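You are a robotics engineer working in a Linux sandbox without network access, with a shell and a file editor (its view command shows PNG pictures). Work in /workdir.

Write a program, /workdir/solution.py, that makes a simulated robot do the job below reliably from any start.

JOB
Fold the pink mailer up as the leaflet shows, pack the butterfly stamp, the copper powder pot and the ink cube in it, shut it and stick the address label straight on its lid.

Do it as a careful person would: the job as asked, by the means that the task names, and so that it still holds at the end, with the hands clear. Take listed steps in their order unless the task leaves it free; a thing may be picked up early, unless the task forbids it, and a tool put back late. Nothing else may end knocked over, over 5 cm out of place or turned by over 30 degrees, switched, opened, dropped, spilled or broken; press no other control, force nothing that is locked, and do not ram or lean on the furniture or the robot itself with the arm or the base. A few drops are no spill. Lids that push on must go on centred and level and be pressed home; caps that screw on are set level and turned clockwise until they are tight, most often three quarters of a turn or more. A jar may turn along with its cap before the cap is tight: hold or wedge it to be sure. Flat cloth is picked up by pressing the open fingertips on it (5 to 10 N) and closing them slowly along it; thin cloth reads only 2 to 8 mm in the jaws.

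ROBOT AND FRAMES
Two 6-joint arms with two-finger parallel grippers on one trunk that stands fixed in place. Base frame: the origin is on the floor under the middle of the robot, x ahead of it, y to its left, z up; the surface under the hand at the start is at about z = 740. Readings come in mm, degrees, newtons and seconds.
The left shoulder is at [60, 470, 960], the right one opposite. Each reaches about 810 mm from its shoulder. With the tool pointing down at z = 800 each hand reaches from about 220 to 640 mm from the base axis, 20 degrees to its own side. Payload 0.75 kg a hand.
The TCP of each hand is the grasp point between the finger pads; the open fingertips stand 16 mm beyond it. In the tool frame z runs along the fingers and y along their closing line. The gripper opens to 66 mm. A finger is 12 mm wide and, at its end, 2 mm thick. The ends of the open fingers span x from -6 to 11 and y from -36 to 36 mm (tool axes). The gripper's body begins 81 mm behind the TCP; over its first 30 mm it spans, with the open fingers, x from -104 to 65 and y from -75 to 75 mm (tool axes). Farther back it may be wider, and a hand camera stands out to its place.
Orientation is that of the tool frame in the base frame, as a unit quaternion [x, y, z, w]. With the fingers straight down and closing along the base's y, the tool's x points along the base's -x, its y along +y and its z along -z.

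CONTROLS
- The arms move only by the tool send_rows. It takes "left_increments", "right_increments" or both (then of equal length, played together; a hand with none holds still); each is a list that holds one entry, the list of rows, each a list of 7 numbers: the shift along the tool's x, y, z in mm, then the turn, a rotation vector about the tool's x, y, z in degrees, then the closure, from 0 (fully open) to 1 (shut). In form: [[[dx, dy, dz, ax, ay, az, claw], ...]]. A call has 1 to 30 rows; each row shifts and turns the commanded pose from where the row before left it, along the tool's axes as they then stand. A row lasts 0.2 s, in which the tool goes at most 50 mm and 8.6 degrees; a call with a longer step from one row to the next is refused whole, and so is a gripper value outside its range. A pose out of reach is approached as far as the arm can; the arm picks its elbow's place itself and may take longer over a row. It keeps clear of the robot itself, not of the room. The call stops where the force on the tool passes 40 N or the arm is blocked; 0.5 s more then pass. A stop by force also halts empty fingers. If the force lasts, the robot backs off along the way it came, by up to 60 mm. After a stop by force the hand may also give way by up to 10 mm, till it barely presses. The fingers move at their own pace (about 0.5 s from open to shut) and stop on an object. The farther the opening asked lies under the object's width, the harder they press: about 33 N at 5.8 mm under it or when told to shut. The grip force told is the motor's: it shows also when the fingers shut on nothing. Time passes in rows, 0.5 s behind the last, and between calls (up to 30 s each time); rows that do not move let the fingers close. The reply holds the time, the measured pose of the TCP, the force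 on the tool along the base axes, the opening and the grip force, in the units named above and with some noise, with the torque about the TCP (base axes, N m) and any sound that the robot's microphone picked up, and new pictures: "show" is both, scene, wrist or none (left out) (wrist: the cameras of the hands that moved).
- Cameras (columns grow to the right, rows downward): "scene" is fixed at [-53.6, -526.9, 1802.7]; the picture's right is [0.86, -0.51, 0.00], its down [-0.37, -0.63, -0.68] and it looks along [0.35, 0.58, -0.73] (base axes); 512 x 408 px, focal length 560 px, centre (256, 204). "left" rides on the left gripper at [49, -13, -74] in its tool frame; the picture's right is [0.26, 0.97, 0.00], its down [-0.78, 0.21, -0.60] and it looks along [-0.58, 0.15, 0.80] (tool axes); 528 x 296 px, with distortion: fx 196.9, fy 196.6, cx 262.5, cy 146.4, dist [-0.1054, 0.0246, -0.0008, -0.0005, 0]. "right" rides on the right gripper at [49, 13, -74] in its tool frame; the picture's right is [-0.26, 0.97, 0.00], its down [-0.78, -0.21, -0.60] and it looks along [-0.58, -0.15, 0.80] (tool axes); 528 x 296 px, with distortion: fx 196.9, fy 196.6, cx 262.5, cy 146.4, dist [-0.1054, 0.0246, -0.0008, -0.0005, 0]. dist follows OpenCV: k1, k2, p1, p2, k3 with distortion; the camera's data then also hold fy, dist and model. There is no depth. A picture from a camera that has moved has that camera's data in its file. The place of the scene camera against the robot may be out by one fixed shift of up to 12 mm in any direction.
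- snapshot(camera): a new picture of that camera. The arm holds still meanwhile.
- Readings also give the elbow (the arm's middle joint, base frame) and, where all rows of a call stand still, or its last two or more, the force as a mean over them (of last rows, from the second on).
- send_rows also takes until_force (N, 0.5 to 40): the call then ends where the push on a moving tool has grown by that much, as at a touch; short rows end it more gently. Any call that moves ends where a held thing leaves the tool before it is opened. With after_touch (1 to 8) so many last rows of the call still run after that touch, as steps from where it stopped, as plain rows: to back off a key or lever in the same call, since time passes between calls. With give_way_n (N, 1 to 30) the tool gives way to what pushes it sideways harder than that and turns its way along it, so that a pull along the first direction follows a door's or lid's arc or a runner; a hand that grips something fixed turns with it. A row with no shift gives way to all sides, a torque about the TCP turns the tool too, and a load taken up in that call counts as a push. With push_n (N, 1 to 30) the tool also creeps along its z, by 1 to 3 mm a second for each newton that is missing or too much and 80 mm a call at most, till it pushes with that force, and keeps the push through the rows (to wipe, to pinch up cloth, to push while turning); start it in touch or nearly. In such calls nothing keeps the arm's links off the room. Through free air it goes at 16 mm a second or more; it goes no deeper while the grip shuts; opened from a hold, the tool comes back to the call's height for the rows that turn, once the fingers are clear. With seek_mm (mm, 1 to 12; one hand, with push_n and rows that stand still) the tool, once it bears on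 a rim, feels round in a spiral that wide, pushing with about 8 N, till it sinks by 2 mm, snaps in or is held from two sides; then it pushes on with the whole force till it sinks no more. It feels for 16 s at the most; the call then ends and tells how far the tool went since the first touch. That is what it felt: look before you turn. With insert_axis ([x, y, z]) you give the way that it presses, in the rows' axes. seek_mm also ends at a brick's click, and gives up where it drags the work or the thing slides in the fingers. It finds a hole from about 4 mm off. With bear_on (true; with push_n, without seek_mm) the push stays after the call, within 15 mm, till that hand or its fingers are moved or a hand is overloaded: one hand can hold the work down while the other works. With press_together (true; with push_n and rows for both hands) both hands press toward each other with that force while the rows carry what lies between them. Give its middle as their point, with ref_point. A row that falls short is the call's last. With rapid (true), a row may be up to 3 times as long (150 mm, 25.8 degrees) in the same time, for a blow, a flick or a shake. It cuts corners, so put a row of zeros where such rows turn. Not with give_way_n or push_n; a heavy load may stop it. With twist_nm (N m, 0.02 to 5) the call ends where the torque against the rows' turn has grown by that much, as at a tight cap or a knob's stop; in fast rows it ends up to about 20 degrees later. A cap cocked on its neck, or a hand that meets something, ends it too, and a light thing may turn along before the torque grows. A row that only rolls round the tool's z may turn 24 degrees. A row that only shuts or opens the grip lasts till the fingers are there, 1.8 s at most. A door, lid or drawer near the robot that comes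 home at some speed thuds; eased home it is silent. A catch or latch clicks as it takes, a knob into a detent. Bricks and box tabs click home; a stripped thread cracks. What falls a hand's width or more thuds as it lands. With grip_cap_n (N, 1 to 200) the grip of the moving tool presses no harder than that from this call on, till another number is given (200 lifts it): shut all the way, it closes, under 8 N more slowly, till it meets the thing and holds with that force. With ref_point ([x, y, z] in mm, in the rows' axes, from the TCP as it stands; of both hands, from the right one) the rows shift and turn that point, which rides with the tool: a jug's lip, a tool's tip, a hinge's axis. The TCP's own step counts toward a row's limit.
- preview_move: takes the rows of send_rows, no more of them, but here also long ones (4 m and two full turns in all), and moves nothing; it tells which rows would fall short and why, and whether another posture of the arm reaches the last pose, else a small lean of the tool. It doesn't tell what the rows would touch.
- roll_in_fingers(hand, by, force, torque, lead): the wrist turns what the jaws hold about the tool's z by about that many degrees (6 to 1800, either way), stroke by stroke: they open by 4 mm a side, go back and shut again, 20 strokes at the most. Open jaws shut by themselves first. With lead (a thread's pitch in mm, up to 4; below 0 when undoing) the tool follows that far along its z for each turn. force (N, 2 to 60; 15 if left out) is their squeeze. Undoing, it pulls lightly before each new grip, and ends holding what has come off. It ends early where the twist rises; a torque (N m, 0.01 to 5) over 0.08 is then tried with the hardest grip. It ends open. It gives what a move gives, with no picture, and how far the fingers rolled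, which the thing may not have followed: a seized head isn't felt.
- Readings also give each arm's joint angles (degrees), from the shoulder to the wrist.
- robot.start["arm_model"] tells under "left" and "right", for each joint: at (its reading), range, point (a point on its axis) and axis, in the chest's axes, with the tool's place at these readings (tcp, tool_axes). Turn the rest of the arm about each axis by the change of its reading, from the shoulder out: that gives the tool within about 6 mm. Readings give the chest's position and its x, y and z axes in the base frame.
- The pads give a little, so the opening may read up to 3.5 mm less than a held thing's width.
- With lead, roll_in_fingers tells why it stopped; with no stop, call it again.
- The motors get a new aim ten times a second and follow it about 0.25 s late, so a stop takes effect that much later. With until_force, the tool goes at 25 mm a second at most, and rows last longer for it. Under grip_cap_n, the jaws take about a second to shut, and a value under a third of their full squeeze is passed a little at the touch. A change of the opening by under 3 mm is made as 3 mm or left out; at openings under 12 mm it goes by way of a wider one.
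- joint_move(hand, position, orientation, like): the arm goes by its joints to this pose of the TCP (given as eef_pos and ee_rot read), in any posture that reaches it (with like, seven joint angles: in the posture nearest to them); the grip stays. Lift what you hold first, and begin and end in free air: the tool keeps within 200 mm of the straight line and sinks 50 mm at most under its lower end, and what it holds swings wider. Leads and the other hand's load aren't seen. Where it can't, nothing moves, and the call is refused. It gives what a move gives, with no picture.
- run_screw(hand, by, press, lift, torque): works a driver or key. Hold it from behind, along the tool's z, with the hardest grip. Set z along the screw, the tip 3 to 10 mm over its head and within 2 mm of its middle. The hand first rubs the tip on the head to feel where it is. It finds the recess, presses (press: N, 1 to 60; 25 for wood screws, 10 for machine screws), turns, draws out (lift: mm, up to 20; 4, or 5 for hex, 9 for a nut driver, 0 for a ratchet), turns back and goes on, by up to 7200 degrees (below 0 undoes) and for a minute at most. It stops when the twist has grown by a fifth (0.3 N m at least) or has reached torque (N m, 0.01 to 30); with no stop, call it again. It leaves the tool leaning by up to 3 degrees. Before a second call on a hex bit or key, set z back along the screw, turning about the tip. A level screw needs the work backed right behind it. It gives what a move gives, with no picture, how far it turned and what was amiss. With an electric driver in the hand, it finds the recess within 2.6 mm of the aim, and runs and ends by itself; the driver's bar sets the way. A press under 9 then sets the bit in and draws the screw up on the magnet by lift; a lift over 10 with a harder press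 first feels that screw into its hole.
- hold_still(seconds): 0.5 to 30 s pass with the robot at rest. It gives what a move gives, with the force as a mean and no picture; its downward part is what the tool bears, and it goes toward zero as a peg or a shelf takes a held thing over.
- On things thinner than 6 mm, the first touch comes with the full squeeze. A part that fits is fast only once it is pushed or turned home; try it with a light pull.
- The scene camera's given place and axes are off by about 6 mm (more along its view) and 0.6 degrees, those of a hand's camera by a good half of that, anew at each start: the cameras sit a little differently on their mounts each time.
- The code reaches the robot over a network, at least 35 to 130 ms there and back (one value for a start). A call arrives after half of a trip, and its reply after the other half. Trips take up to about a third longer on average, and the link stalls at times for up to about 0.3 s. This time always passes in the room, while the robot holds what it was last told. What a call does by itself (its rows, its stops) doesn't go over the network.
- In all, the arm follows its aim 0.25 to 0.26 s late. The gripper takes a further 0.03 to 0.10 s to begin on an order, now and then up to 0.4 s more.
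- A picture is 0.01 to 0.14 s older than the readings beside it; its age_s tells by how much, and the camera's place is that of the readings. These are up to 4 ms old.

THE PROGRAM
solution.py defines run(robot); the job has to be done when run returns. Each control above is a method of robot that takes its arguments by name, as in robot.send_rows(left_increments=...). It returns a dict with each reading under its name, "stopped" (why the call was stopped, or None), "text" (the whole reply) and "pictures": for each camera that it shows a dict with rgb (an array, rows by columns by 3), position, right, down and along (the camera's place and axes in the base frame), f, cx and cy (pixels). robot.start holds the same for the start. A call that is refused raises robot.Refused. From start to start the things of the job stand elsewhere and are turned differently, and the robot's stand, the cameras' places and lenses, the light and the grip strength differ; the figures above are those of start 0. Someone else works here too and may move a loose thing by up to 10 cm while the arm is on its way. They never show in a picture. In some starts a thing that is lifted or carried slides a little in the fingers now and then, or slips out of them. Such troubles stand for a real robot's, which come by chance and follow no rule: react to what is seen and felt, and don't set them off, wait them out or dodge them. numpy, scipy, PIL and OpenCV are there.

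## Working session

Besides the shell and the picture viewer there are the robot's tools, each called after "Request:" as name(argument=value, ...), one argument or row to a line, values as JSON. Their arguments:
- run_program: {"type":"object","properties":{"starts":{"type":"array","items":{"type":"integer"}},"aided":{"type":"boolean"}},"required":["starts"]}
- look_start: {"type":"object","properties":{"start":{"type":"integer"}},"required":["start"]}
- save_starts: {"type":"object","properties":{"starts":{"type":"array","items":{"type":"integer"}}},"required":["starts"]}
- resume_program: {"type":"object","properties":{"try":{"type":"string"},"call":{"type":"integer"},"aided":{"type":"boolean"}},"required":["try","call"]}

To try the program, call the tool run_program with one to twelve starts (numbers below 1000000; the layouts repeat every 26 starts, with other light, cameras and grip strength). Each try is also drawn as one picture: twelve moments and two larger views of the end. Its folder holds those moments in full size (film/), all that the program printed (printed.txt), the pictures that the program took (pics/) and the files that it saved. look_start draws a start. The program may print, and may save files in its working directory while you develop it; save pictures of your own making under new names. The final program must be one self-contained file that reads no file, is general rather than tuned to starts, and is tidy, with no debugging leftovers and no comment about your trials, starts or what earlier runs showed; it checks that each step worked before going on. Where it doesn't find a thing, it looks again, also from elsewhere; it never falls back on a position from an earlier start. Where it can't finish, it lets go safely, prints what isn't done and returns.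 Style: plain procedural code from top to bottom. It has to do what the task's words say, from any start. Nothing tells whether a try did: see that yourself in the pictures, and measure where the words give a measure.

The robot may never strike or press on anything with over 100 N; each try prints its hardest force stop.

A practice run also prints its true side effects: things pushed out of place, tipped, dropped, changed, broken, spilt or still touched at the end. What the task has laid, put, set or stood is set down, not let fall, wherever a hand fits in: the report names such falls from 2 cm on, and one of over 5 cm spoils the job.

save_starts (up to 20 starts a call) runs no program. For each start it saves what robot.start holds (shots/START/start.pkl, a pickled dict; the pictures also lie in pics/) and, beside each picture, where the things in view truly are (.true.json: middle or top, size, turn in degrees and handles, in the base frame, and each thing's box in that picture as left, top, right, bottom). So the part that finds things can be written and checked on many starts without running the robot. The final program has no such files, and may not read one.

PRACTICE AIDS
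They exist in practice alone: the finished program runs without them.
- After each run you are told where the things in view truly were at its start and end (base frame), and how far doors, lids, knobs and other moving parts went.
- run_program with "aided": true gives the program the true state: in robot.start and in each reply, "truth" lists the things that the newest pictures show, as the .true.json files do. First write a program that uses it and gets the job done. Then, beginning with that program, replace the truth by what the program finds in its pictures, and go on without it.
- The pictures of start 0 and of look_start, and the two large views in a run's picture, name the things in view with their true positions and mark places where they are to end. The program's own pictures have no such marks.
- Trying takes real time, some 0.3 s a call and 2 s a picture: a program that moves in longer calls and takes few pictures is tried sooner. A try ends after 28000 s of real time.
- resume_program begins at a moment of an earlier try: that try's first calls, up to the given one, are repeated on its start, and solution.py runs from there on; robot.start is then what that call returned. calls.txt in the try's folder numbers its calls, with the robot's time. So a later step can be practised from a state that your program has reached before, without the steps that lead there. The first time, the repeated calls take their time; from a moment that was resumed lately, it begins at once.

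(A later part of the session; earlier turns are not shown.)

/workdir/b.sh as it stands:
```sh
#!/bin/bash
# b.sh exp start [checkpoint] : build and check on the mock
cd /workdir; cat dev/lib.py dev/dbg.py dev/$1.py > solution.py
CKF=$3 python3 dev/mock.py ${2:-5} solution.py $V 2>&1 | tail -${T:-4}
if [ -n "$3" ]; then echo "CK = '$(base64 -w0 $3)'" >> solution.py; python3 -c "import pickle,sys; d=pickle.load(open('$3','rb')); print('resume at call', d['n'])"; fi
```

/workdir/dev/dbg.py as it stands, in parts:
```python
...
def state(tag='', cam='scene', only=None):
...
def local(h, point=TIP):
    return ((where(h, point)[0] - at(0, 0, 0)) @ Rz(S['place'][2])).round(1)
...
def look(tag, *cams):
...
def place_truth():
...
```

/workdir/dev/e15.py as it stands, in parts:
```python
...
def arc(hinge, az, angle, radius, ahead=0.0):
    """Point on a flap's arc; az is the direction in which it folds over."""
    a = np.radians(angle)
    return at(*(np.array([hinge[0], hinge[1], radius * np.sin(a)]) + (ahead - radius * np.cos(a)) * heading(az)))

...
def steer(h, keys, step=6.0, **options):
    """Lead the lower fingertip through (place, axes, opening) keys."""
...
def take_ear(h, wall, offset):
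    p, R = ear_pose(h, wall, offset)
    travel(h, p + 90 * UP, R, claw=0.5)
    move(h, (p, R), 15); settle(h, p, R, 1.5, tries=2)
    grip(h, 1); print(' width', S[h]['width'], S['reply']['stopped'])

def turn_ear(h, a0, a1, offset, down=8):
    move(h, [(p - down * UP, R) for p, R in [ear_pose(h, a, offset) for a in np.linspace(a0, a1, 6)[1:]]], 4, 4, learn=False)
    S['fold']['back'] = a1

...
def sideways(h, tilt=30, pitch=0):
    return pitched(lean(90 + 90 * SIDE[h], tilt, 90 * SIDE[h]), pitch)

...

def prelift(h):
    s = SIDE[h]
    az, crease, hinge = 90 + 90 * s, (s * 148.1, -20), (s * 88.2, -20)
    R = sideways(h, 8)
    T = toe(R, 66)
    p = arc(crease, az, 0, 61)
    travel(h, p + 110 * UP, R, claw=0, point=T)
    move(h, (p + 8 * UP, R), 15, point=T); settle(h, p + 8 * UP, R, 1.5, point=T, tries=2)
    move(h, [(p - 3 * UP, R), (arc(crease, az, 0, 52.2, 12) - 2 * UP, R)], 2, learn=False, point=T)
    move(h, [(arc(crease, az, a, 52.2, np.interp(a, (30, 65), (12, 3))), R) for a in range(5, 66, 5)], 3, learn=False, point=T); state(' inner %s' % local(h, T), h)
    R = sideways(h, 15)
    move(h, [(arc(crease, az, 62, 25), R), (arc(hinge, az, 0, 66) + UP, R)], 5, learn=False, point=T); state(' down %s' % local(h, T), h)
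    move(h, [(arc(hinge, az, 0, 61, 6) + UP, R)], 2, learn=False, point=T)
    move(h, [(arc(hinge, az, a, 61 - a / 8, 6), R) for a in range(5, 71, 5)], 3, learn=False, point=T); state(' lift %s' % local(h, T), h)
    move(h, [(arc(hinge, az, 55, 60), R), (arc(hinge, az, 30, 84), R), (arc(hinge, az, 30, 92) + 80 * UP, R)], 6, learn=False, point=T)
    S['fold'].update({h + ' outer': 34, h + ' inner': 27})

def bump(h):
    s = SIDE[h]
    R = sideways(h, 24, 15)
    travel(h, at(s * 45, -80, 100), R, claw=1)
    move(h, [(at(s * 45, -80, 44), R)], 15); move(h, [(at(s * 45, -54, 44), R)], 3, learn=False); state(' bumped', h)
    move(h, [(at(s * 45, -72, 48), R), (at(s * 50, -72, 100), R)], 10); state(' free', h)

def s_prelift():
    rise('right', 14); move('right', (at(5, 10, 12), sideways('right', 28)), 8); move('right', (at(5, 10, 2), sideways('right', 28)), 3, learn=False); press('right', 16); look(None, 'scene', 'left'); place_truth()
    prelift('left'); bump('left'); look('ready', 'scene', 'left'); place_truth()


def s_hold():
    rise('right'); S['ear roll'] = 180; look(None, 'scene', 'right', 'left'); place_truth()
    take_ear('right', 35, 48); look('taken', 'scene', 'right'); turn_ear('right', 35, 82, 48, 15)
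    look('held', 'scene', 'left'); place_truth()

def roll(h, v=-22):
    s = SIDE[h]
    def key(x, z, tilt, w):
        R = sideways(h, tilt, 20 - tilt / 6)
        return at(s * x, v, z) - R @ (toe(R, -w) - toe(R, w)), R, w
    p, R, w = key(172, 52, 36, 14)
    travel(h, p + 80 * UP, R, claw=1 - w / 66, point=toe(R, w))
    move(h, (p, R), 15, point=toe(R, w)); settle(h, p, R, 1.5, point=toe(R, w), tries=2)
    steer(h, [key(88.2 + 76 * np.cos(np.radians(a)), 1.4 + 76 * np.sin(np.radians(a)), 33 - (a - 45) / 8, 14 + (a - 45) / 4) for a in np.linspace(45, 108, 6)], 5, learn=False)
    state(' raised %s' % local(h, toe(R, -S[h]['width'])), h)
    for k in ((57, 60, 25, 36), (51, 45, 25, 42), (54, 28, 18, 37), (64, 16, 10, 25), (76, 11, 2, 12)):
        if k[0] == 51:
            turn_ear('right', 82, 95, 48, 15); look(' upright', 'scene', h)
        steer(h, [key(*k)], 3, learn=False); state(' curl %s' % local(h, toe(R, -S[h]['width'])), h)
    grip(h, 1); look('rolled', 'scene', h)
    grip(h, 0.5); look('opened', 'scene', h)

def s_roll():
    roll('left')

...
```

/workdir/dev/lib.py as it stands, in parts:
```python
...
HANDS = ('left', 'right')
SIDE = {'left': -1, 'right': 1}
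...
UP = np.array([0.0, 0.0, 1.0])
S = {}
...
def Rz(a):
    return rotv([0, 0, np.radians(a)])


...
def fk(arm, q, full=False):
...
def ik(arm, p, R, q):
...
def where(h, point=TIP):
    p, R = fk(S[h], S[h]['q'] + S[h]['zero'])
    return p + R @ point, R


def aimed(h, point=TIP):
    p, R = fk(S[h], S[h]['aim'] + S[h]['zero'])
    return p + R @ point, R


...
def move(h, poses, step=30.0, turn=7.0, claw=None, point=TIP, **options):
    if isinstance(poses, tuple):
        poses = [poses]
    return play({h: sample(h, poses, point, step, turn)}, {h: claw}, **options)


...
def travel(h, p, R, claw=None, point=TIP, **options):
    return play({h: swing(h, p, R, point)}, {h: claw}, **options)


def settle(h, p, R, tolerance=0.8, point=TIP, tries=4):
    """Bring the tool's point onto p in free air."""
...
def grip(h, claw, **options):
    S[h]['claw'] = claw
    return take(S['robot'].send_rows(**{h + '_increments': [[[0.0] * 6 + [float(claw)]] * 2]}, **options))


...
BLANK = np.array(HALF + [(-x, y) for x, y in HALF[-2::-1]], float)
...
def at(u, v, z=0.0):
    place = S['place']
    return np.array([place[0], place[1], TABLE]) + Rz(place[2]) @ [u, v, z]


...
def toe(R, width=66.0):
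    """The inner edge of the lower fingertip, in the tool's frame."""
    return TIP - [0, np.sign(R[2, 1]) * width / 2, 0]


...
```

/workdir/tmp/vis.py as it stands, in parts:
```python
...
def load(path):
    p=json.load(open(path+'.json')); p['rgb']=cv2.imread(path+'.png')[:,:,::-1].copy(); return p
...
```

Request:
run_program(
  starts=[5],
  aided=true,
)

```text
start 5: the program crashed; ended at 265 s after 146 calls; force stops 1, the hardest at 40 N; side effects: kit box is still touched; kit box left inner is still touched; picture: runs/042_start5/film.png
truly, at the start (base frame, mm): pink mailer middle [389.0, 17.0, 741.0], turned -90.0 degrees; butterfly stamp middle [602.0, 315.0, 752.0], turned -46.0 degrees; pink mailer inside top [393.0, 17.0, 743.0], turned -90.0 degrees; copper powder pot middle [434.0, 269.0, 758.0], turned 44.0 degrees; ink cube middle [339.0, 267.0, 750.0], turned 86.0 degrees; address label middle [443.0, -284.0, 815.0], turned -119.0 degrees; pink mailer left inner wall middle [388.0, 190.0, 741.0], turned to 0.0 degrees (shut 90.0, open 0.0); pink mailer left wall top middle [388.0, 161.0, 741.0], turned to -0.0 degrees (shut 90.0, open 0.0); pink mailer left outer wall middle [388.0, 132.0, 741.0], turned to -0.0 degrees (shut 90.0, open 0.0); pink mailer left back ear middle [465.0, 124.0, 741.0], turned to 0.0 degrees (shut 90.0, open 0.0); pink mailer left front ear middle [312.0, 123.0, 741.0], turned to -0.0 degrees (shut 90.0, open 0.0); pink mailer front wall middle [311.0, 16.0, 741.0], turned to 0.0 degrees (shut 90.0, open 0.0); pink mailer right front ear middle [313.0, -91.0, 741.0], turned to -0.0 degrees (shut 90.0, open 0.0); pink mailer left lid wing middle [543.0, 114.0, 741.0], turned to 0.0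 degrees (shut 90.0, open 0.0); pink mailer right outer wall middle [390.0, -98.0, 741.0], turned to -0.0 degrees (shut 90.0, open 0.0); pink mailer right wall top middle [390.0, -128.0, 741.0], turned to -0.0 degrees (shut 90.0, open 0.0)
truly, at the end (base frame, mm): pink mailer middle [392.0, -31.0, 741.0], turned -82.0 degrees; butterfly stamp middle [602.0, 315.0, 752.0], turned -46.0 degrees; pink mailer inside top [396.0, -30.0, 743.0], turned -82.0 degrees; copper powder pot middle [434.0, 269.0, 758.0], turned 44.0 degrees; ink cube middle [339.0, 267.0, 750.0], turned 86.0 degrees; address label middle [443.0, -284.0, 815.0], turned -119.0 degrees; pink mailer left inner wall middle [367.0, 141.0, 746.0], turned to 13.0 degrees (shut 90.0, open 0.0); pink mailer left wall top middle [371.0, 113.0, 742.0], turned to -2.9 degrees (shut 90.0, open 0.0); pink mailer back wall middle [467.0, -20.0, 752.0], turned to 24.1 degrees (shut 90.0, open 0.0); pink mailer left outer wall middle [376.0, 83.0, 742.0], turned to 0.3 degrees (shut 90.0, open 0.0); pink mailer front wall middle [335.0, -39.0, 767.0], turned to 76.9 degrees (shut 90.0, open 0.0); pink mailer left front ear middle [345.0, 50.0, 771.0], turned to 86.1 degrees (shut 90.0, open 0.0); pink mailer left back ear middle [445.0, 62.0, 772.0], turned to 90.0 degrees (shut 90.0, open 0.0); pink mailer right back ear middle [469.0, -105.0, 772.0], turned to 91.0 degrees (shut 90.0, open 0.0); pink mailer right front ear middle [369.0, -123.0, 771.0], turned to 83.2 degrees (shut 90.0, open 0.0); pink mailer right outer wall middle [408.0, -145.0, 742.0], turned to 0.1 degrees (shut 90.0, open 0.0)
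truly, parts that move: pink mailer left inner wall turns from 90 (shut) to 0 (open) degrees: 0 at the start, 0 to 40.5 on the way, 13 at the end; pink mailer left wall top turns from 90 (shut) to 0 (open) degrees: -0 at the start, -2.9 to 14.3 on the way, -2.9 at the end; pink mailer left outer wall turns from 90 (shut) to 0 (open) degrees: -0 at the start, -0 to 3.1 on the way, 0.3 at the end; pink mailer left back ear turns from 90 (shut) to 0 (open) degrees: 0 at the start, 0 to 172 on the way, 90 at the end; pink mailer left front ear turns from 90 (shut) to 0 (open) degrees: -0 at the start, -78.9 to 166.5 on the way, 86.1 at the end; pink mailer front wall turns from 90 (shut) to 0 (open) degrees: 0 at the start, 0 to 161.5 on the way, 76.9 at the end; pink mailer right front ear turns from 90 (shut) to 0 (open) degrees: -0 at the start, -78.9 to 161.1 on the way, 83.2 at the end; pink mailer left lid wing turns from 90 (shut) to 0 (open) degrees: 0 at the start, 0 to 0.1 on the way, 0.1 at the end
y-84.0 t0 B=25 F=89 Lbe=90 Rbe=91 Rfe=-39 Lfe=-39
== s_front2 done, call 88
[196s]  propped [  3.  -14.8   5.2] [393.0, 7.0, 741.0] y-84.0 t0 F=85 B=24 Rfe=-39 Lfe=-39 Rbe=91 Lbe=90
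[202s]  sweep [392.0, 7.0, 741.0] y-83.0 t0 Rfe=53 F=85 B=24 Rbe=91 Lbe=90
[206s]  sweep [ 60.2 -40.4  13.2] [390.0, 7.0, 741.0] y-84.0 t0 Rfe=161 F=82 Rbe=91 B=24 Lfe=-39 Lbe=90
[209s] ear [390.0, 7.0, 741.0] y-84.0 t0 F=81 Rfe=84 Rbe=91 B=24 Lfe=-39 Lbe=90
[227s]  propped [  1.7 -32.1   4.8] [384.0, 3.0, 742.0] y-84.0 t0 F=76 Rfe=84 Lfe=-38 B=24 Rbe=91 Lbe=90
[233s]  sweep [384.0, 1.0, 741.0] y-85.0 t0 Lfe=60 F=77 Rfe=84 Lbe=90 B=24 Rbe=91
[237s]  sweep [-52.6 -39.6  16.2] [384.0, 1.0, 741.0] y-85.0 t0 Lfe=166 F=77 Rfe=84 Lbe=90 B=24 Rbe=91
[240s] ear [384.0, 1.0, 741.0] y-85.0 t0 F=77 Lfe=86 Rfe=84 Lbe=90 B=24 Rbe=91
== s_ears done, call 133
[262s]  inner [-171.4  -19.1   43.1] [381.0, -8.0, 741.0] y-84.0 t0 Lin=40 B=24 Ltop=14 Lout=3 Lfe=86 F=77 Rbe=91 Rfe=83 Lbe=90
STOP stopped in row 11 (left hand): the force on the tool passed its limit at 40 N (the readings are from after the stop); the commanded pose is now the measured one
Traceback (most recent call last):
  File "solution.py", line 871, in run
    staged(robot, [s_known, s_right, s_left, s_raise, s_front, s_front2, s_ears, s_prelift, s_hold, s_roll])
    ~~~~~~^^^^^^^^^^^^^^^^^^^^^^^^^^^^^^^^^^^^^^^^^^^^^^^^^^^^^^^^^^^^^^^^^^^^^^^^^^^^^^^^^^^^^^^^^^^^^^^^^^
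  File "solution.py", line 612, in staged
    f()
    ~^^
  File "solution.py", line 842, in s_prelift
    prelift('left'); bump('left'); look('ready', 'scene', 'left'); place_truth()
    ~~~~~~~^^^^^^^^
  File "solution.py", line 827, in prelift
    move(h, [(arc(crease, az, 62, 25), R), (arc(hinge, az, 0, 66) + UP, R)], 5, learn=False, point=T); state(' down %s' % local(h, T), h)
    ~~~~^^^^^^^^^^^^^^^^^^^^^^^^^^^^^^^^^^^^^^^^^^^^^^^^^^^^^^^^^^^^^^^^^^^^^^^^^^^^^^^^^^^^^^^^^^^^^
  File "solution.py", line 235, in move
    return play({h: sample(h, poses, point, step, turn)}, {h: claw}, **options)
  File "solution.py", line 220, in play
    raise Failed(reply['stopped'])
<run_path>.Failed: stopped in row 11 (left hand): the force on the tool passed its limit at 40 N (the readings are from after the stop); the commanded pose is now the measured one
```

```bash
cd /workdir && sed -n 11,29p runs/042_start5/printed.txt | cut -c1-200; ls runs/042_start5/pics | grep png | tail -12 | tr '\n' ' '
```

```text
== s_left done, call 36
 width 2.0 None
[109s] stroke 1 [391.0, 19.0, 741.0] y-87.0 t0 Lbe=89 B=65 Rbe=91
[113s] rocked [394.0, 20.0, 759.0] y-89.0 t20 Lbe=90 B=27 Rbe=91
== s_raise done, call 48
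[119s] under [395.0, 20.0, 759.0] y-89.0 t20 Lbe=90 Lout=1 B=26
[127s] free [399.0, 20.0, 764.0] y-89.0 t25 Lbe=90 Lout=1 B=26
[136s] pinned [-1.4  5.5  8.9] [399.0, 17.0, 744.0] y-86.0 t3 F=16 B=26 Lbe=90 Lout=1 Rbe=91 Rout=1
[140s] fold [ 19.8 -51.9  38.9] [-8.7  5.2  5.5] [406.0, 21.0, 741.0] y-83.0 t0 F=83 B=25 Lbe=90 Rbe=91
[145s] front [406.0, 21.0, 741.0] y-83.0 t0 B=25 F=40 Lbe=90 Rbe=91
== s_front done, call 70
[159s] pinned [402.0, 23.0, 741.0] y-84.0 t0 B=25 Lbe=90 Rbe=91 F=40
[167s] fold [  9.2 -27.7  33.1] [403.0, 24.0, 741.0] y-84.0 t0 F=135 B=25 Lbe=90 Rfe=-1 Rbe=91 Lfe=-1
[169s] fold [ -1.3 -18.9  23.9] [-4.4 41.1  5.7] [404.0, 24.0, 741.0] y-84.0 t0 F=152 B=25 Lbe=90 Rfe=-42 Rbe=91 Lfe=-42
[171s] fold [ -1.1 -15.6  16.8] [0.5, 7.9, 24.0] [404.0, 24.0, 741.0] y-84.0 t0 F=162 B=25 Lbe=90 Rfe=-79 Lfe=-79 Rbe=91
[176s] front [404.0, 24.0, 741.0] y-84.0 t0 B=25 F=89 Lbe=90 Rbe=91 Rfe=-39 Lfe=-39
== s_front2 done, call 88
[196s]  propped [  3.  -14.8   5.2] [393.0, 7.0, 741.0] y-84.0 t0 F=85 B=24 Rfe=-39 Lfe=-39 Rbe=91 Lbe=90
[202s]  sweep [392.0, 7.0, 741.0] y-83.0 t0 Rfe=53 F=85 B=24 Rbe=91 Lbe=90
137_left.png 144_scene.png 145_left.png 148_scene.png 149_left.png 152_left.png 154_left.png 157_scene.png 158_left.png 163_scene.png 164_left.png 171_left.png 
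```

```bash
cd /workdir
python3 - <<'E'
import json,numpy as np
from PIL import Image, ImageDraw
exec(open('/workdir/dev/lib.py').read())
im=Image.new('RGB',(1100,760),'white'); d=ImageDraw.Draw(im)
def P(p): return (550-p[1]*1.0, 830-p[0]*1.0)
for s in range(26):
    T={t['name']:t for t in json.load(open(f'shots/{s}/pics/000_scene.true.json'))['things']}
    row=[]
    for n in ('pink mailer','address label','butterfly stamp','copper powder pot','ink cube'):
        t=T.get(n); row.append('(%4d,%4d,%4d)'%(t['centre'][0],t['centre'][1],t['yaw']) if t else 'None')
    print(s,*row)
    l=T.get('address label')
    if l:
        c=[np.array(l['centre'])+Rz(l['yaw'])@[x,y,0] for x,y in ((-58,-13),(58,-13),(58,93),(-58,93),(-58,-13))]
        d.line([P(p) for p in c],fill='black'); d.text(P(l['centre']),str(s),fill='black')
    for n,col in (('butterfly stamp','orange'),('copper powder pot','brown'),('ink cube','blue')):
        if n in T:
            x,y=P(T[n]['centre']); d.ellipse([x-20,y-20,x+20,y+20],outline=col); d.text((x-4,y-5),str(s),fill=col)
d.line([P(np.array([385,0,0])+Rz(-90)@[u,v,0]) for u,v in BLANK],fill='magenta',width=2)
for x in range(100,801,100): d.text(P((x,540)),str(x),fill='gray'); d.line([P((x,520)),P((x,-520))],fill=(230,230,230))
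for y in range(-500,501,100): d.text(P((90,y)),str(y),fill='gray')
im.save('tmp/layouts.png')
E
```

```text
0 ( 328, 163, -86) ( 466,-140, -53) ( 546, 392,  32) ( 277, 418, -10) ( 353, 412, 131)
1 ( 357, -11, -63) ( 432,-408, -91) ( 574, 283,  64) ( 419, 319,-157) ( 307, 289,  61)
2 ( 354, 160,-115) ( 344,-286, -90) ( 561, 366,-155) ( 362, 470,  43) ( 326, 383,  35)
3 ( 334,  90,-117) ( 561,-263, -81) ( 308, 331,   8) ( 473, 387,-101) ( 511, 316,-158)
4 ( 389,  39, -69) ( 425,-275, -61) ( 601, 392,  26) ( 349, 332, -75) ( 505, 496,  10)
5 ( 389,  17, -90) ( 443,-284,-119) ( 602, 315, -46) ( 434, 269,  44) ( 339, 267,  86)
6 ( 362, -18, -76) ( 393,-330, -79) ( 448, 296,-160) ( 429, 412,-177) ( 312, 316,-143)
7 ( 360,  17, 120) ( 497,-285, -89) ( 434, 386, -65) ( 304, 289,  84) ( 406, 283,  16)
8 ( 292, -75, -89) ( 441,-305,-112) ( 440, 152, -25) ( 488, 248,   5) ( 299, 207,-150)
9 ( 362,  10,-125) ( 463,-254,-120) ( 284, 213, -16) ( 428, 344,  57) ( 426, 271,  23)
10 ( 316, -63, -88) ( 407,-310,-114) ( 586, 356, -90) ( 471, 275, -93) ( 518, 415,  48)
11 ( 346,  -3, -83) ( 486,-287, -86) ( 357, 434, -20) ( 487, 203,  89) ( 504, 373, -10)
12 ( 393, -30, -83) ( 594,-343,-129) ( 516, 293, -97) ( 411, 291, -75) ( 626, 372,  13)
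13 ( 365,  93,-110) ( 472,-217,-102) ( 443, 388,-125) ( 535, 223,  39) ( 344, 403,-111)
14 ( 333, -14, -76) ( 514,-321,-128) ( 352, 253,  50) ( 432, 247, -67) ( 522, 238, -45)
15 ( 421,  45,  79) ( 346,-294, -66) ( 502, 407, -88) ( 574, 299, -32) ( 477, 340, 164)
16 ( 285, -89, -92) ( 413,-360,-123) ( 455, 141,-155) ( 325, 283,  96) ( 526, 238, 178)
17 ( 403, 100, -71) ( 403,-245, -74) ( 487, 354, -22) ( 536, 500, -21) ( 600, 364, 102)
18 ( 341,  54, -76) ( 376,-312, -88) ( 546, 306,  96) ( 276, 349,  39) ( 347, 440, 133)
19 ( 303, 123,-113) ( 429,-179, -91) ( 346, 401, 148) ( 551, 281,-150) ( 292, 492, 126)
20 ( 323,   1,-108) ( 414,-374, -90) ( 508, 224,  14) ( 314, 324, -38) ( 510, 157,-155)
21 ( 343,  31, -78) ( 509,-224,-108) ( 629, 341,  94) ( 465, 287, -36) ( 377, 374,  95)
22 ( 332,  89,-122) ( 361,-252, -82) ( 531, 355,  36) ( 339, 298,-120) ( 413, 411, 118)
23 ( 332, -33,-118) ( 508,-315, -87) ( 455, 206,  76) ( 380, 243,  -6) ( 293, 287, -74)
24 ( 360,  85,-100) ( 497,-205,-122) ( 550, 427,  30) ( 325, 487,  79) ( 522, 275,-141)
25 ( 395, 111, -91) ( 551,-149, -95) ( 514, 367,   3) ( 324, 429, -89) ( 441, 399,  68)
```

View /workdir/tmp/layouts.png

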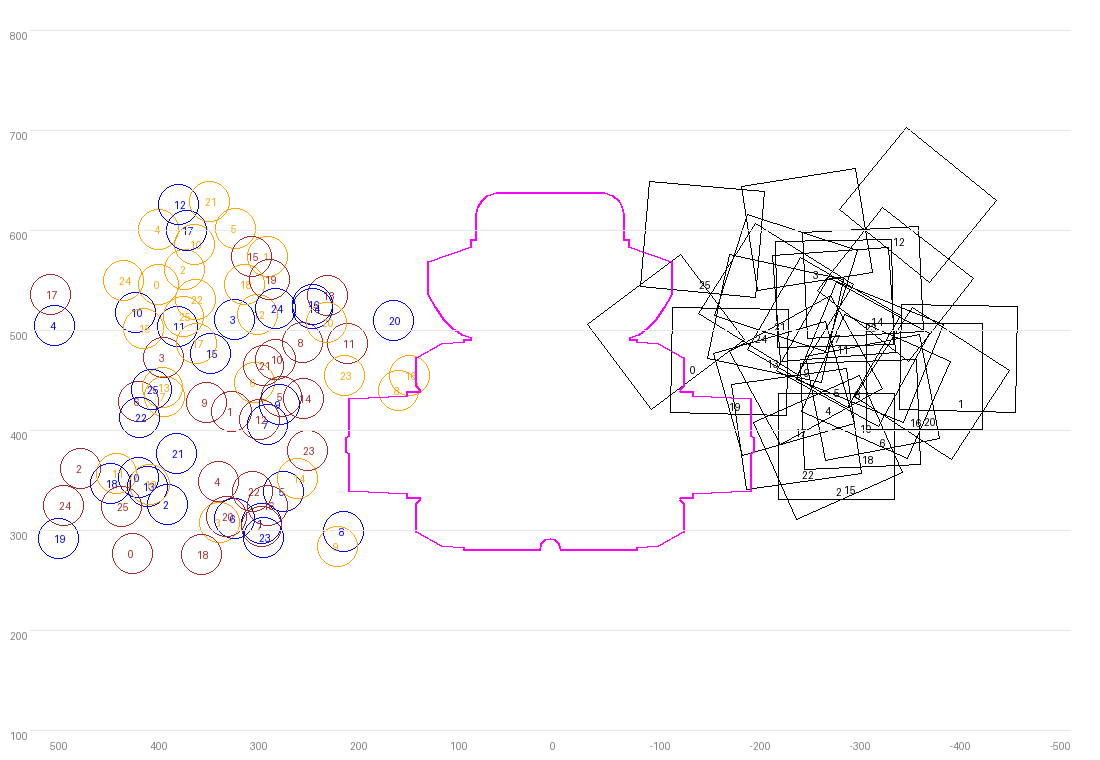

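```bash
cd /workdir && python3 - <<'E'
s=open('dev/e15.py').read()
a=s.index("def prelift(h):"); b=s.index("def bump(h):")
s=s[:a]+'''def prelift(h, v=-20):
    s = SIDE[h]
    az, crease = 90 + 90 * s, (s * 148.1, v)
    R = sideways(h, 8)
    T = toe(R, 66)
    p = arc(crease, az, 0, 61)
    travel(h, p + 110 * UP, R, claw=0, point=T)
    move(h, (p + 8 * UP, R), 15, point=T); settle(h, p + 8 * UP, R, 1.5, point=T, tries=2)
    move(h, [(p - 3 * UP, R), (arc(crease, az, 0, 52.2, 14) - 2 * UP, R)], 2, learn=False, point=T)
    move(h, [(arc(crease, az, a, 52.2, 14), R) for a in range(5, 56, 5)], 3, learn=False, point=T); state(' inner %s' % local(h, T), h)
    move(h, [(arc(crease, az, 50, 66), R), (arc(crease, az, 40, 75), R), (arc(crease, az, 40, 75) + 50 * UP, R)], 6, learn=False, point=T)
    S['fold'].update({h + ' inner': 27})

def raise_side(h, v=-22):
    s = SIDE[h]
    az, hinge = 90 + 90 * s, (s * 88.2, v)
    R = sideways(h, 30, 12)
    T = toe(R, 66)
    p = at(s * 204, v, 8)
    travel(h, p + 100 * UP, R, claw=0, point=T)
    move(h, (p, R), 15, point=T); settle(h, p, R, 1.5, point=T, tries=2)
    steer(h, [(at(s * 180, v, 8), R, 66)] + [(arc(hinge, az, a, 88), R, 66) for a in (15, 30)], 4, learn=False); state(' raising %s' % local(h, T), h)
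    steer(h, [(arc(hinge, az, a, 88), R, 66) for a in (45, 60, 75, 88)], 5, learn=False); state(' raising %s' % local(h, T), h)
    steer(h, [(arc(hinge, az, a, r), R, 66) for a, r in ((65, 95), (48, 112), (42, 150))], 8, learn=False); state(' left', h)
    S['fold'].update({h + ' outer': 34})

'''+s[b:]
s=s.replace("move('right', (at(5, 10, 12), sideways('right', 28)), 8); move('right', (at(5, 10, 2)","move('right', (at(5, -8, 12), sideways('right', 28)), 8); move('right', (at(5, -8, 2)")
s=s.replace("def s_roll():\n    roll('left')","def s_side():\n    raise_side('left'); look(None, 'scene', 'left'); place_truth()\n\ndef s_roll():\n    roll('left')").replace("s_hold, s_roll]","s_hold, s_side, s_roll]")
s=s.replace("take_ear('right', 35, 48); look('taken', 'scene', 'right'); turn_ear('right', 35, 82, 48, 15)","take_ear('right', 25, 40); look('taken', 'scene', 'right'); turn_ear('right', 25, 82, 40, 15)").replace("82, 95, 48, 15","82, 95, 40, 15")
s=s.replace("travel(h, p + 80 * UP, R, claw=1 - w / 66, point=toe(R, w))","p1, R1 = aimed(h); move(h, (p1 + (p - where(h, toe(R, 66))[0]) * [1, 1, 0], R1), 10); grip(h, 1 - w / 66)")
open('dev/e15.py','w').write(s)
E
T=70 ./b.sh e15 5 runs/042_start5/ck_s_ears.pkl | grep -v "s_ears" | cut -c1-170
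```

```text
CLOSE 1 right {'front': -5} ['move', 'rise', 's_prelift']
CLOSE 2 right {'front': 0} ['move', 's_prelift']
calls 14 pics 10 t 276
Traceback (most recent call last):
  File "/workdir/dev/mock.py", line 69, in <module>
    try: G['run'](rb)
         ~~~~~~~~^^^^
  File "solution.py", line 883, in run
  File "solution.py", line 612, in staged
    f()
    ~^^
  File "solution.py", line 856, in s_hold
    take_ear('right', 25, 40); look('taken', 'scene', 'right'); turn_ear('right', 25, 82, 40, 15)
    ~~~~~~~~^^^^^^^^^^^^^^^^^
  File "solution.py", line 719, in take_ear
    travel(h, p + 90 * UP, R, claw=0.5)
    ~~~~~~^^^^^^^^^^^^^^^^^^^^^^^^^^^^^
  File "solution.py", line 268, in travel
    return play({h: swing(h, p, R, point)}, {h: claw}, **options)
                    ~~~~~^^^^^^^^^^^^^^^^
  File "solution.py", line 255, in swing
    q0, q1 = arm['aim'] + arm['zero'], posture(h, p, R, point) + arm['zero']
                                       ~~~~~~~^^^^^^^^^^^^^^^^
  File "solution.py", line 248, in posture
    raise Failed('the %s hand cannot reach %s %s' % (h, np.round(p), np.degrees(q)))
sol.Failed: the right hand cannot reach [458. -80. 861.] [  41.3   70.     2.     9.8  116.8 -140.3]
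resume at call 133
```

```bash
cd /workdir && sed -i "s/prelift('left'); bump('left'); look('ready'/prelift('left'); bump('left'); shift('right', (368, -18)); look('ready'/" dev/e15.py && T=70 ./b.sh e15 5 runs/042_start5/ck_s_ears.pkl | grep -v "s_ears" | cut -c1-170
```

```text
CLOSE 1 right {'front': -5} ['move', 'rise', 's_prelift']
CLOSE 2 right {'front': 0} ['move', 's_prelift']
CLOSE 14 right {'right front ear': -1} ['move', 'shift', 's_prelift']
CLOSE 19 right {'right back ear': 2} ['grip', 'take_ear', 's_hold']
CLOSE 20 right {'right front ear': -5} ['move', 'turn_ear', 's_hold']
CLOSE 29 left {'left inner': -1} ['steer', 'roll', 's_roll']
CLOSE 32 right {'table': -21, 'front': -10, 'right front ear': -12, 'right back ear': 0} ['move', 'turn_ear', 'roll', 's_roll']
CLOSE 33 left {'left wing': 2} ['steer', 'roll', 's_roll']
CLOSE 34 left {'left wing': -3} ['steer', 'roll', 's_roll']
CLOSE 35 left {'front': -2, 'lid': 0, 'tuck': 3, 'left wing': -3} ['steer', 'roll', 's_roll']
CLOSE 36 left {'front': -3, 'lid': 0, 'tuck': 2, 'left front ear': -3, 'left wing': -1} ['steer', 'roll', 's_roll']
CLOSE 37 left {'front': -3, 'lid': 1, 'tuck': 2, 'left front ear': -9, 'left wing': 2} ['grip', 'roll', 's_roll']
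CLOSE 38 left {'front': -4, 'lid': 1, 'tuck': 2, 'left wing': 2} ['grip', 'roll', 's_roll']
calls 38 pics 31 t 332
resume at call 133
```

```bash
cd /workdir && sed -i "s/25, 40)/25, 44)/; s/82, 40, 15/82, 44, 15/; s/95, 40, 15/95, 44, 15/; s/(368, -18)/(364, -24)/" dev/e15.py && T=70 ./b.sh e15 5 runs/042_start5/ck_s_ears.pkl | grep "table\|feeder\|calls\|Failed" | cut -c1-170
```

```text
CLOSE 32 right {'table': -11, 'front': -6, 'right front ear': -11, 'right back ear': -1} ['move', 'turn_ear', 'roll', 's_roll']
calls 38 pics 31 t 333
```

Request:
resume_program(
  try="042_start5",
  call=133,
  aided=true,
)

```text
start 5: the program crashed; ended at 257 s after 10 calls; force stops 1, the hardest at 40 N; side effects: kit box is still touched; kit box left inner is still touched; picture: runs/043_start5/film.png
truly, at the start (base frame, mm): pink mailer middle [389.0, 17.0, 741.0], turned -90.0 degrees; butterfly stamp middle [602.0, 315.0, 752.0], turned -46.0 degrees; pink mailer inside top [393.0, 17.0, 743.0], turned -90.0 degrees; copper powder pot middle [434.0, 269.0, 758.0], turned 44.0 degrees; ink cube middle [339.0, 267.0, 750.0], turned 86.0 degrees; address label middle [443.0, -284.0, 815.0], turned -119.0 degrees; pink mailer left inner wall middle [388.0, 190.0, 741.0], turned to 0.0 degrees (shut 90.0, open 0.0); pink mailer left wall top middle [388.0, 161.0, 741.0], turned to -0.0 degrees (shut 90.0, open 0.0); pink mailer left outer wall middle [388.0, 132.0, 741.0], turned to -0.0 degrees (shut 90.0, open 0.0); pink mailer left back ear middle [465.0, 124.0, 741.0], turned to 0.0 degrees (shut 90.0, open 0.0); pink mailer left front ear middle [312.0, 123.0, 741.0], turned to -0.0 degrees (shut 90.0, open 0.0); pink mailer front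 wall middle [311.0, 16.0, 741.0], turned to 0.0 degrees (shut 90.0, open 0.0); pink mailer right front ear middle [313.0, -91.0, 741.0], turned to -0.0 degrees (shut 90.0, open 0.0); pink mailer left lid wing middle [543.0, 114.0, 741.0], turned to 0.0 degrees (shut 90.0, open 0.0); pink mailer right outer wall middle [390.0, -98.0, 741.0], turned to -0.0 degrees (shut 90.0, open 0.0); pink mailer right wall top middle [390.0, -128.0, 741.0], turned to -0.0 degrees (shut 90.0, open 0.0)
truly, at the end (base frame, mm): pink mailer middle [379.0, -4.0, 741.0], turned -85.0 degrees; butterfly stamp middle [602.0, 315.0, 752.0], turned -46.0 degrees; pink mailer inside top [383.0, -4.0, 743.0], turned -85.0 degrees; copper powder pot middle [434.0, 269.0, 758.0], turned 44.0 degrees; ink cube middle [339.0, 267.0, 750.0], turned 86.0 degrees; address label middle [443.0, -284.0, 815.0], turned -119.0 degrees; pink mailer left inner wall middle [363.0, 169.0, 742.0], turned to -0.0 degrees (shut 90.0, open 0.0); pink mailer left wall top middle [366.0, 140.0, 742.0], turned to -0.0 degrees (shut 90.0, open 0.0); pink mailer left outer wall middle [369.0, 111.0, 742.0], turned to 0.1 degrees (shut 90.0, open 0.0); pink mailer front wall middle [322.0, -9.0, 767.0], turned to 76.9 degrees (shut 90.0, open 0.0); pink mailer back wall middle [454.0, 3.0, 752.0], turned to 23.9 degrees (shut 90.0, open 0.0); pink mailer left front ear middle [336.0, 79.0, 771.0], turned to 86.2 degrees (shut 90.0, open 0.0); pink mailer right front ear middle [351.0, -94.0, 771.0], turned to 83.5 degrees (shut 90.0, open 0.0); pink mailer right back ear middle [452.0, -82.0, 772.0], turned to 91.2 degrees (shut 90.0, open 0.0); pink mailer right outer wall middle [389.0, -118.0, 742.0], turned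 to 0.1 degrees (shut 90.0, open 0.0); pink mailer left back ear middle [436.0, 86.0, 772.0], turned to 90.0 degrees (shut 90.0, open 0.0)
truly, parts that move: pink mailer left inner wall turns from 90 (shut) to 0 (open) degrees: 0 at the start, 0 to 0 on the way, -0 at the end; pink mailer left wall top turns from 90 (shut) to 0 (open) degrees: -0 at the start, -0 to -0 on the way, -0 at the end; pink mailer left outer wall turns from 90 (shut) to 0 (open) degrees: -0 at the start, -0 to 1.8 on the way, 0.1 at the end; pink mailer left back ear turns from 90 (shut) to 0 (open) degrees: 0 at the start, 0 to 172 on the way, 90 at the end; pink mailer left front ear turns from 90 (shut) to 0 (open) degrees: -0 at the start, -78.9 to 166.5 on the way, 86.2 at the end; pink mailer front wall turns from 90 (shut) to 0 (open) degrees: 0 at the start, 0 to 161.5 on the way, 76.9 at the end; pink mailer right front ear turns from 90 (shut) to 0 (open) degrees: -0 at the start, -78.9 to 161.1 on the way, 83.5 at the end; pink mailer left lid wing turns from 90 (shut) to 0 (open) degrees: 0 at the start, 0 to 0.1 on the way, 0.1 at the end
STOP stopped in row 19 (left hand): the force on the tool passed its limit at 40 N (the readings are from after the stop); the commanded pose is now the measured one
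Traceback (most recent call last):
  File "solution.py", line 883, in run
    staged(robot, [s_known, s_right, s_left, s_raise, s_front, s_front2, s_ears, s_prelift, s_hold, s_side, s_roll])
    ~~~~~~^^^^^^^^^^^^^^^^^^^^^^^^^^^^^^^^^^^^^^^^^^^^^^^^^^^^^^^^^^^^^^^^^^^^^^^^^^^^^^^^^^^^^^^^^^^^^^^^^^^^^^^^^^
  File "solution.py", line 612, in staged
    f()
    ~^^
  File "solution.py", line 851, in s_prelift
    prelift('left'); bump('left'); shift('right', (364, -24)); look('ready', 'scene', 'left'); place_truth()
    ~~~~~~~^^^^^^^^
  File "solution.py", line 824, in prelift
    move(h, [(p - 3 * UP, R), (arc(crease, az, 0, 52.2, 14) - 2 * UP, R)], 2, learn=False, point=T)
    ~~~~^^^^^^^^^^^^^^^^^^^^^^^^^^^^^^^^^^^^^^^^^^^^^^^^^^^^^^^^^^^^^^^^^^^^^^^^^^^^^^^^^^^^^^^^^^^
  File "solution.py", line 235, in move
    return play({h: sample(h, poses, point, step, turn)}, {h: claw}, **options)
  File "solution.py", line 220, in play
    raise Failed(reply['stopped'])
<run_path>.Failed: stopped in row 19 (left hand): the force on the tool passed its limit at 40 N (the readings are from after the stop); the commanded pose is now the measured one
```

```bash
cd /workdir && cat runs/043_start5/printed.txt | head -5; tail -12 runs/043_start5/calls.txt; ls runs/043_start5 runs/043_start5/film
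```

```text
STOP stopped in row 19 (left hand): the force on the tool passed its limit at 40 N (the readings are from after the stop); the commanded pose is now the measured one
Traceback (most recent call last):
132 239.8 s snapshot
133 239.9 s snapshot
134 241.1 s send_rows
135 242.7 s send_rows
136 244.5 s send_rows
137 246.2 s send_rows
138 246.3 s snapshot
139 246.4 s snapshot
140 248.4 s send_rows
141 251.3 s send_rows
142 252.2 s send_rows
143 256.8 s send_rows
runs/043_start5:
calls.txt
film
film.png
pics
printed.txt
solution.py

runs/043_start5/film:
00_0s.png
01_20s.png
02_45s.png
03_65s.png
04_84s.png
05_103s.png
06_115s.png
07_136s.png
08_162s.png
09_192s.png
10_229s.png
11_257s.png
```

View /workdir/runs/043_start5/film.png

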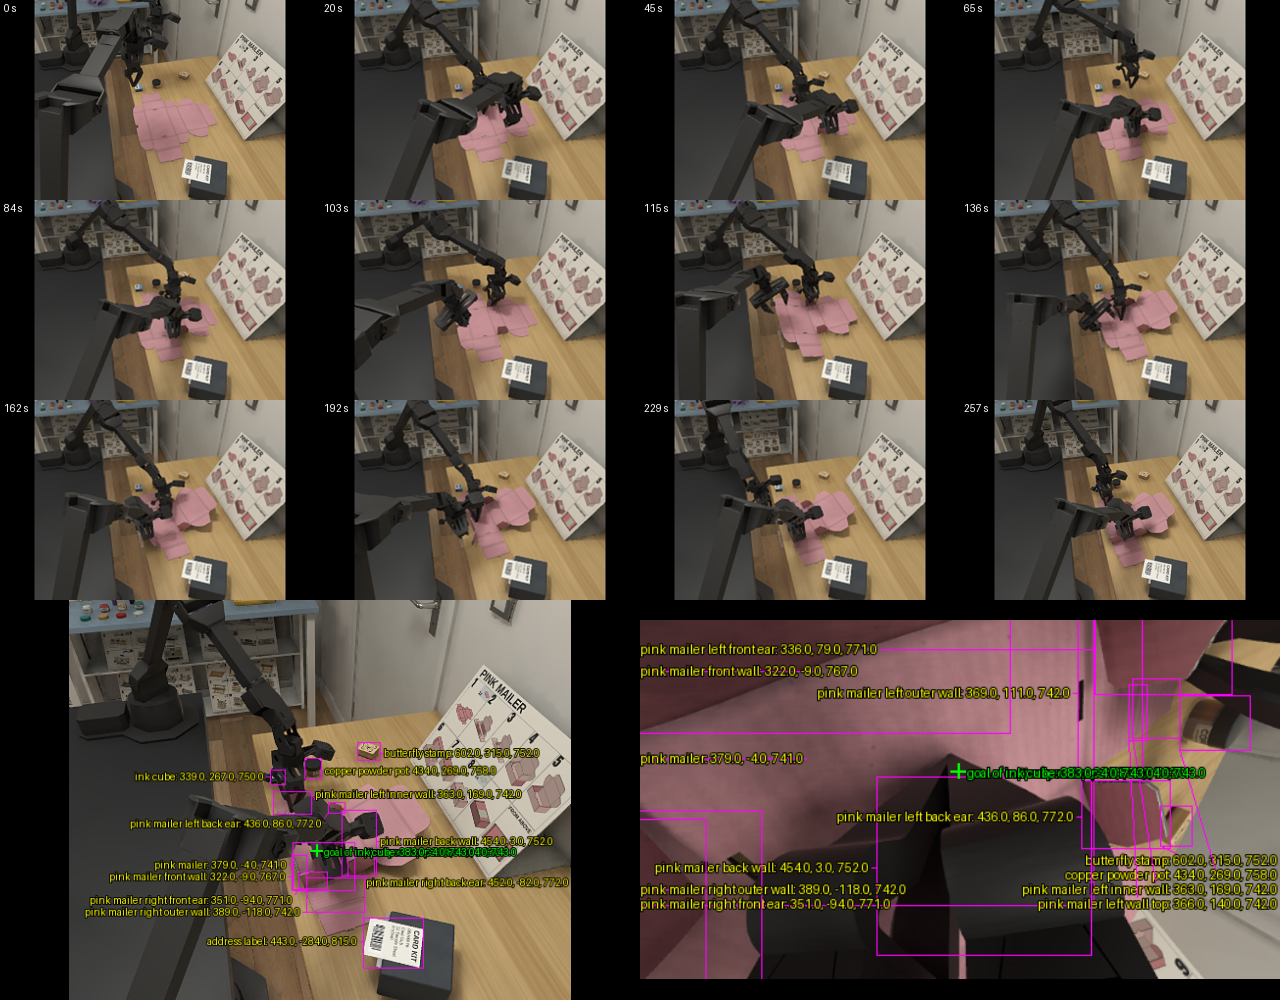

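```bash
cd /workdir && cat > tmp/stiff.py <<'E'
import pickle,glob,numpy as np
exec(open('/workdir/dev/lib.py').read())
np.set_printoptions(precision=2,suppress=True,linewidth=200)
X,Y=[],[]; seen=set()
for f in sorted(glob.glob('/workdir/runs/*/ck_*.pkl')):
    s=pickle.load(open(f,'rb'))['S']
    for h in HANDS:
        a=s[h]
        if h+'_wrist_force' not in s['reply']: continue
        key=tuple(a['q'].round(5))
        if key in seen: continue
        seen.add(key)
        qc,_=ik(a,*a['cmd'],a['q']); p,R,P,A=fk(a,a['q'],True)
        tau=np.cross(A,p-P)@np.array(s['reply'][h+'_wrist_force'])/1000+A@np.array(s['reply'][h+'_torque'])
        X.append(np.degrees(a['q']-qc)); Y.append(tau)
X,Y=np.array(X),np.array(Y); print(len(X))
for j in range(6):
    M=np.c_[X[:,j],np.ones(len(X))]; c=np.linalg.lstsq(M,Y[:,j],rcond=None)[0]
    print(j,'Nm/rad',(c[0]*57.3).round(1),'offset',c[1].round(2),'res',np.std(Y[:,j]-M@c).round(2),'sd',Y[:,j].std().round(2),'range deg',X[:,j].min().round(2),X[:,j].max().round(2))
E
python3 tmp/stiff.py
```

```text
133
0 Nm/rad -0.9 offset -0.25 res 0.73 sd 0.73 range deg -48.8 15.7
1 Nm/rad 20.9 offset -0.98 res 4.15 sd 4.34 range deg -26.31 7.08
2 Nm/rad 45.4 offset -1.16 res 2.37 sd 2.66 range deg -1.56 10.63
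3 Nm/rad 0.6 offset 0.09 res 0.34 sd 0.35 range deg -73.34 7.93
4 Nm/rad 0.7 offset -0.44 res 0.89 sd 0.89 range deg -2.47 40.24
5 Nm/rad 0.0 offset 0.01 res 0.06 sd 0.06 range deg -11.32 129.72
```

```bash
cd /workdir && sed -i 's/^X,Y=np.array(X),np.array(Y); print(len(X))/X,Y=np.array(X),np.array(Y); k=np.abs(X).max(1)<4; X,Y=X[k],Y[k]; print(len(X))/' tmp/stiff.py && python3 tmp/stiff.py
```

```text
125
0 Nm/rad 92.8 offset -0.14 res 0.52 sd 0.73 range deg -1.13 1.24
1 Nm/rad 154.6 offset -1.23 res 1.55 sd 4.42 range deg -2.77 3.8
2 Nm/rad 215.2 offset -0.89 res 1.42 sd 2.66 range deg -1.56 1.1
3 Nm/rad -1.2 offset 0.09 res 0.34 sd 0.34 range deg -1.38 1.76
4 Nm/rad -21.2 offset -0.38 res 0.87 sd 0.88 range deg -1.83 1.07
5 Nm/rad 1.6 offset 0.01 res 0.05 sd 0.06 range deg -2.76 2.26
```

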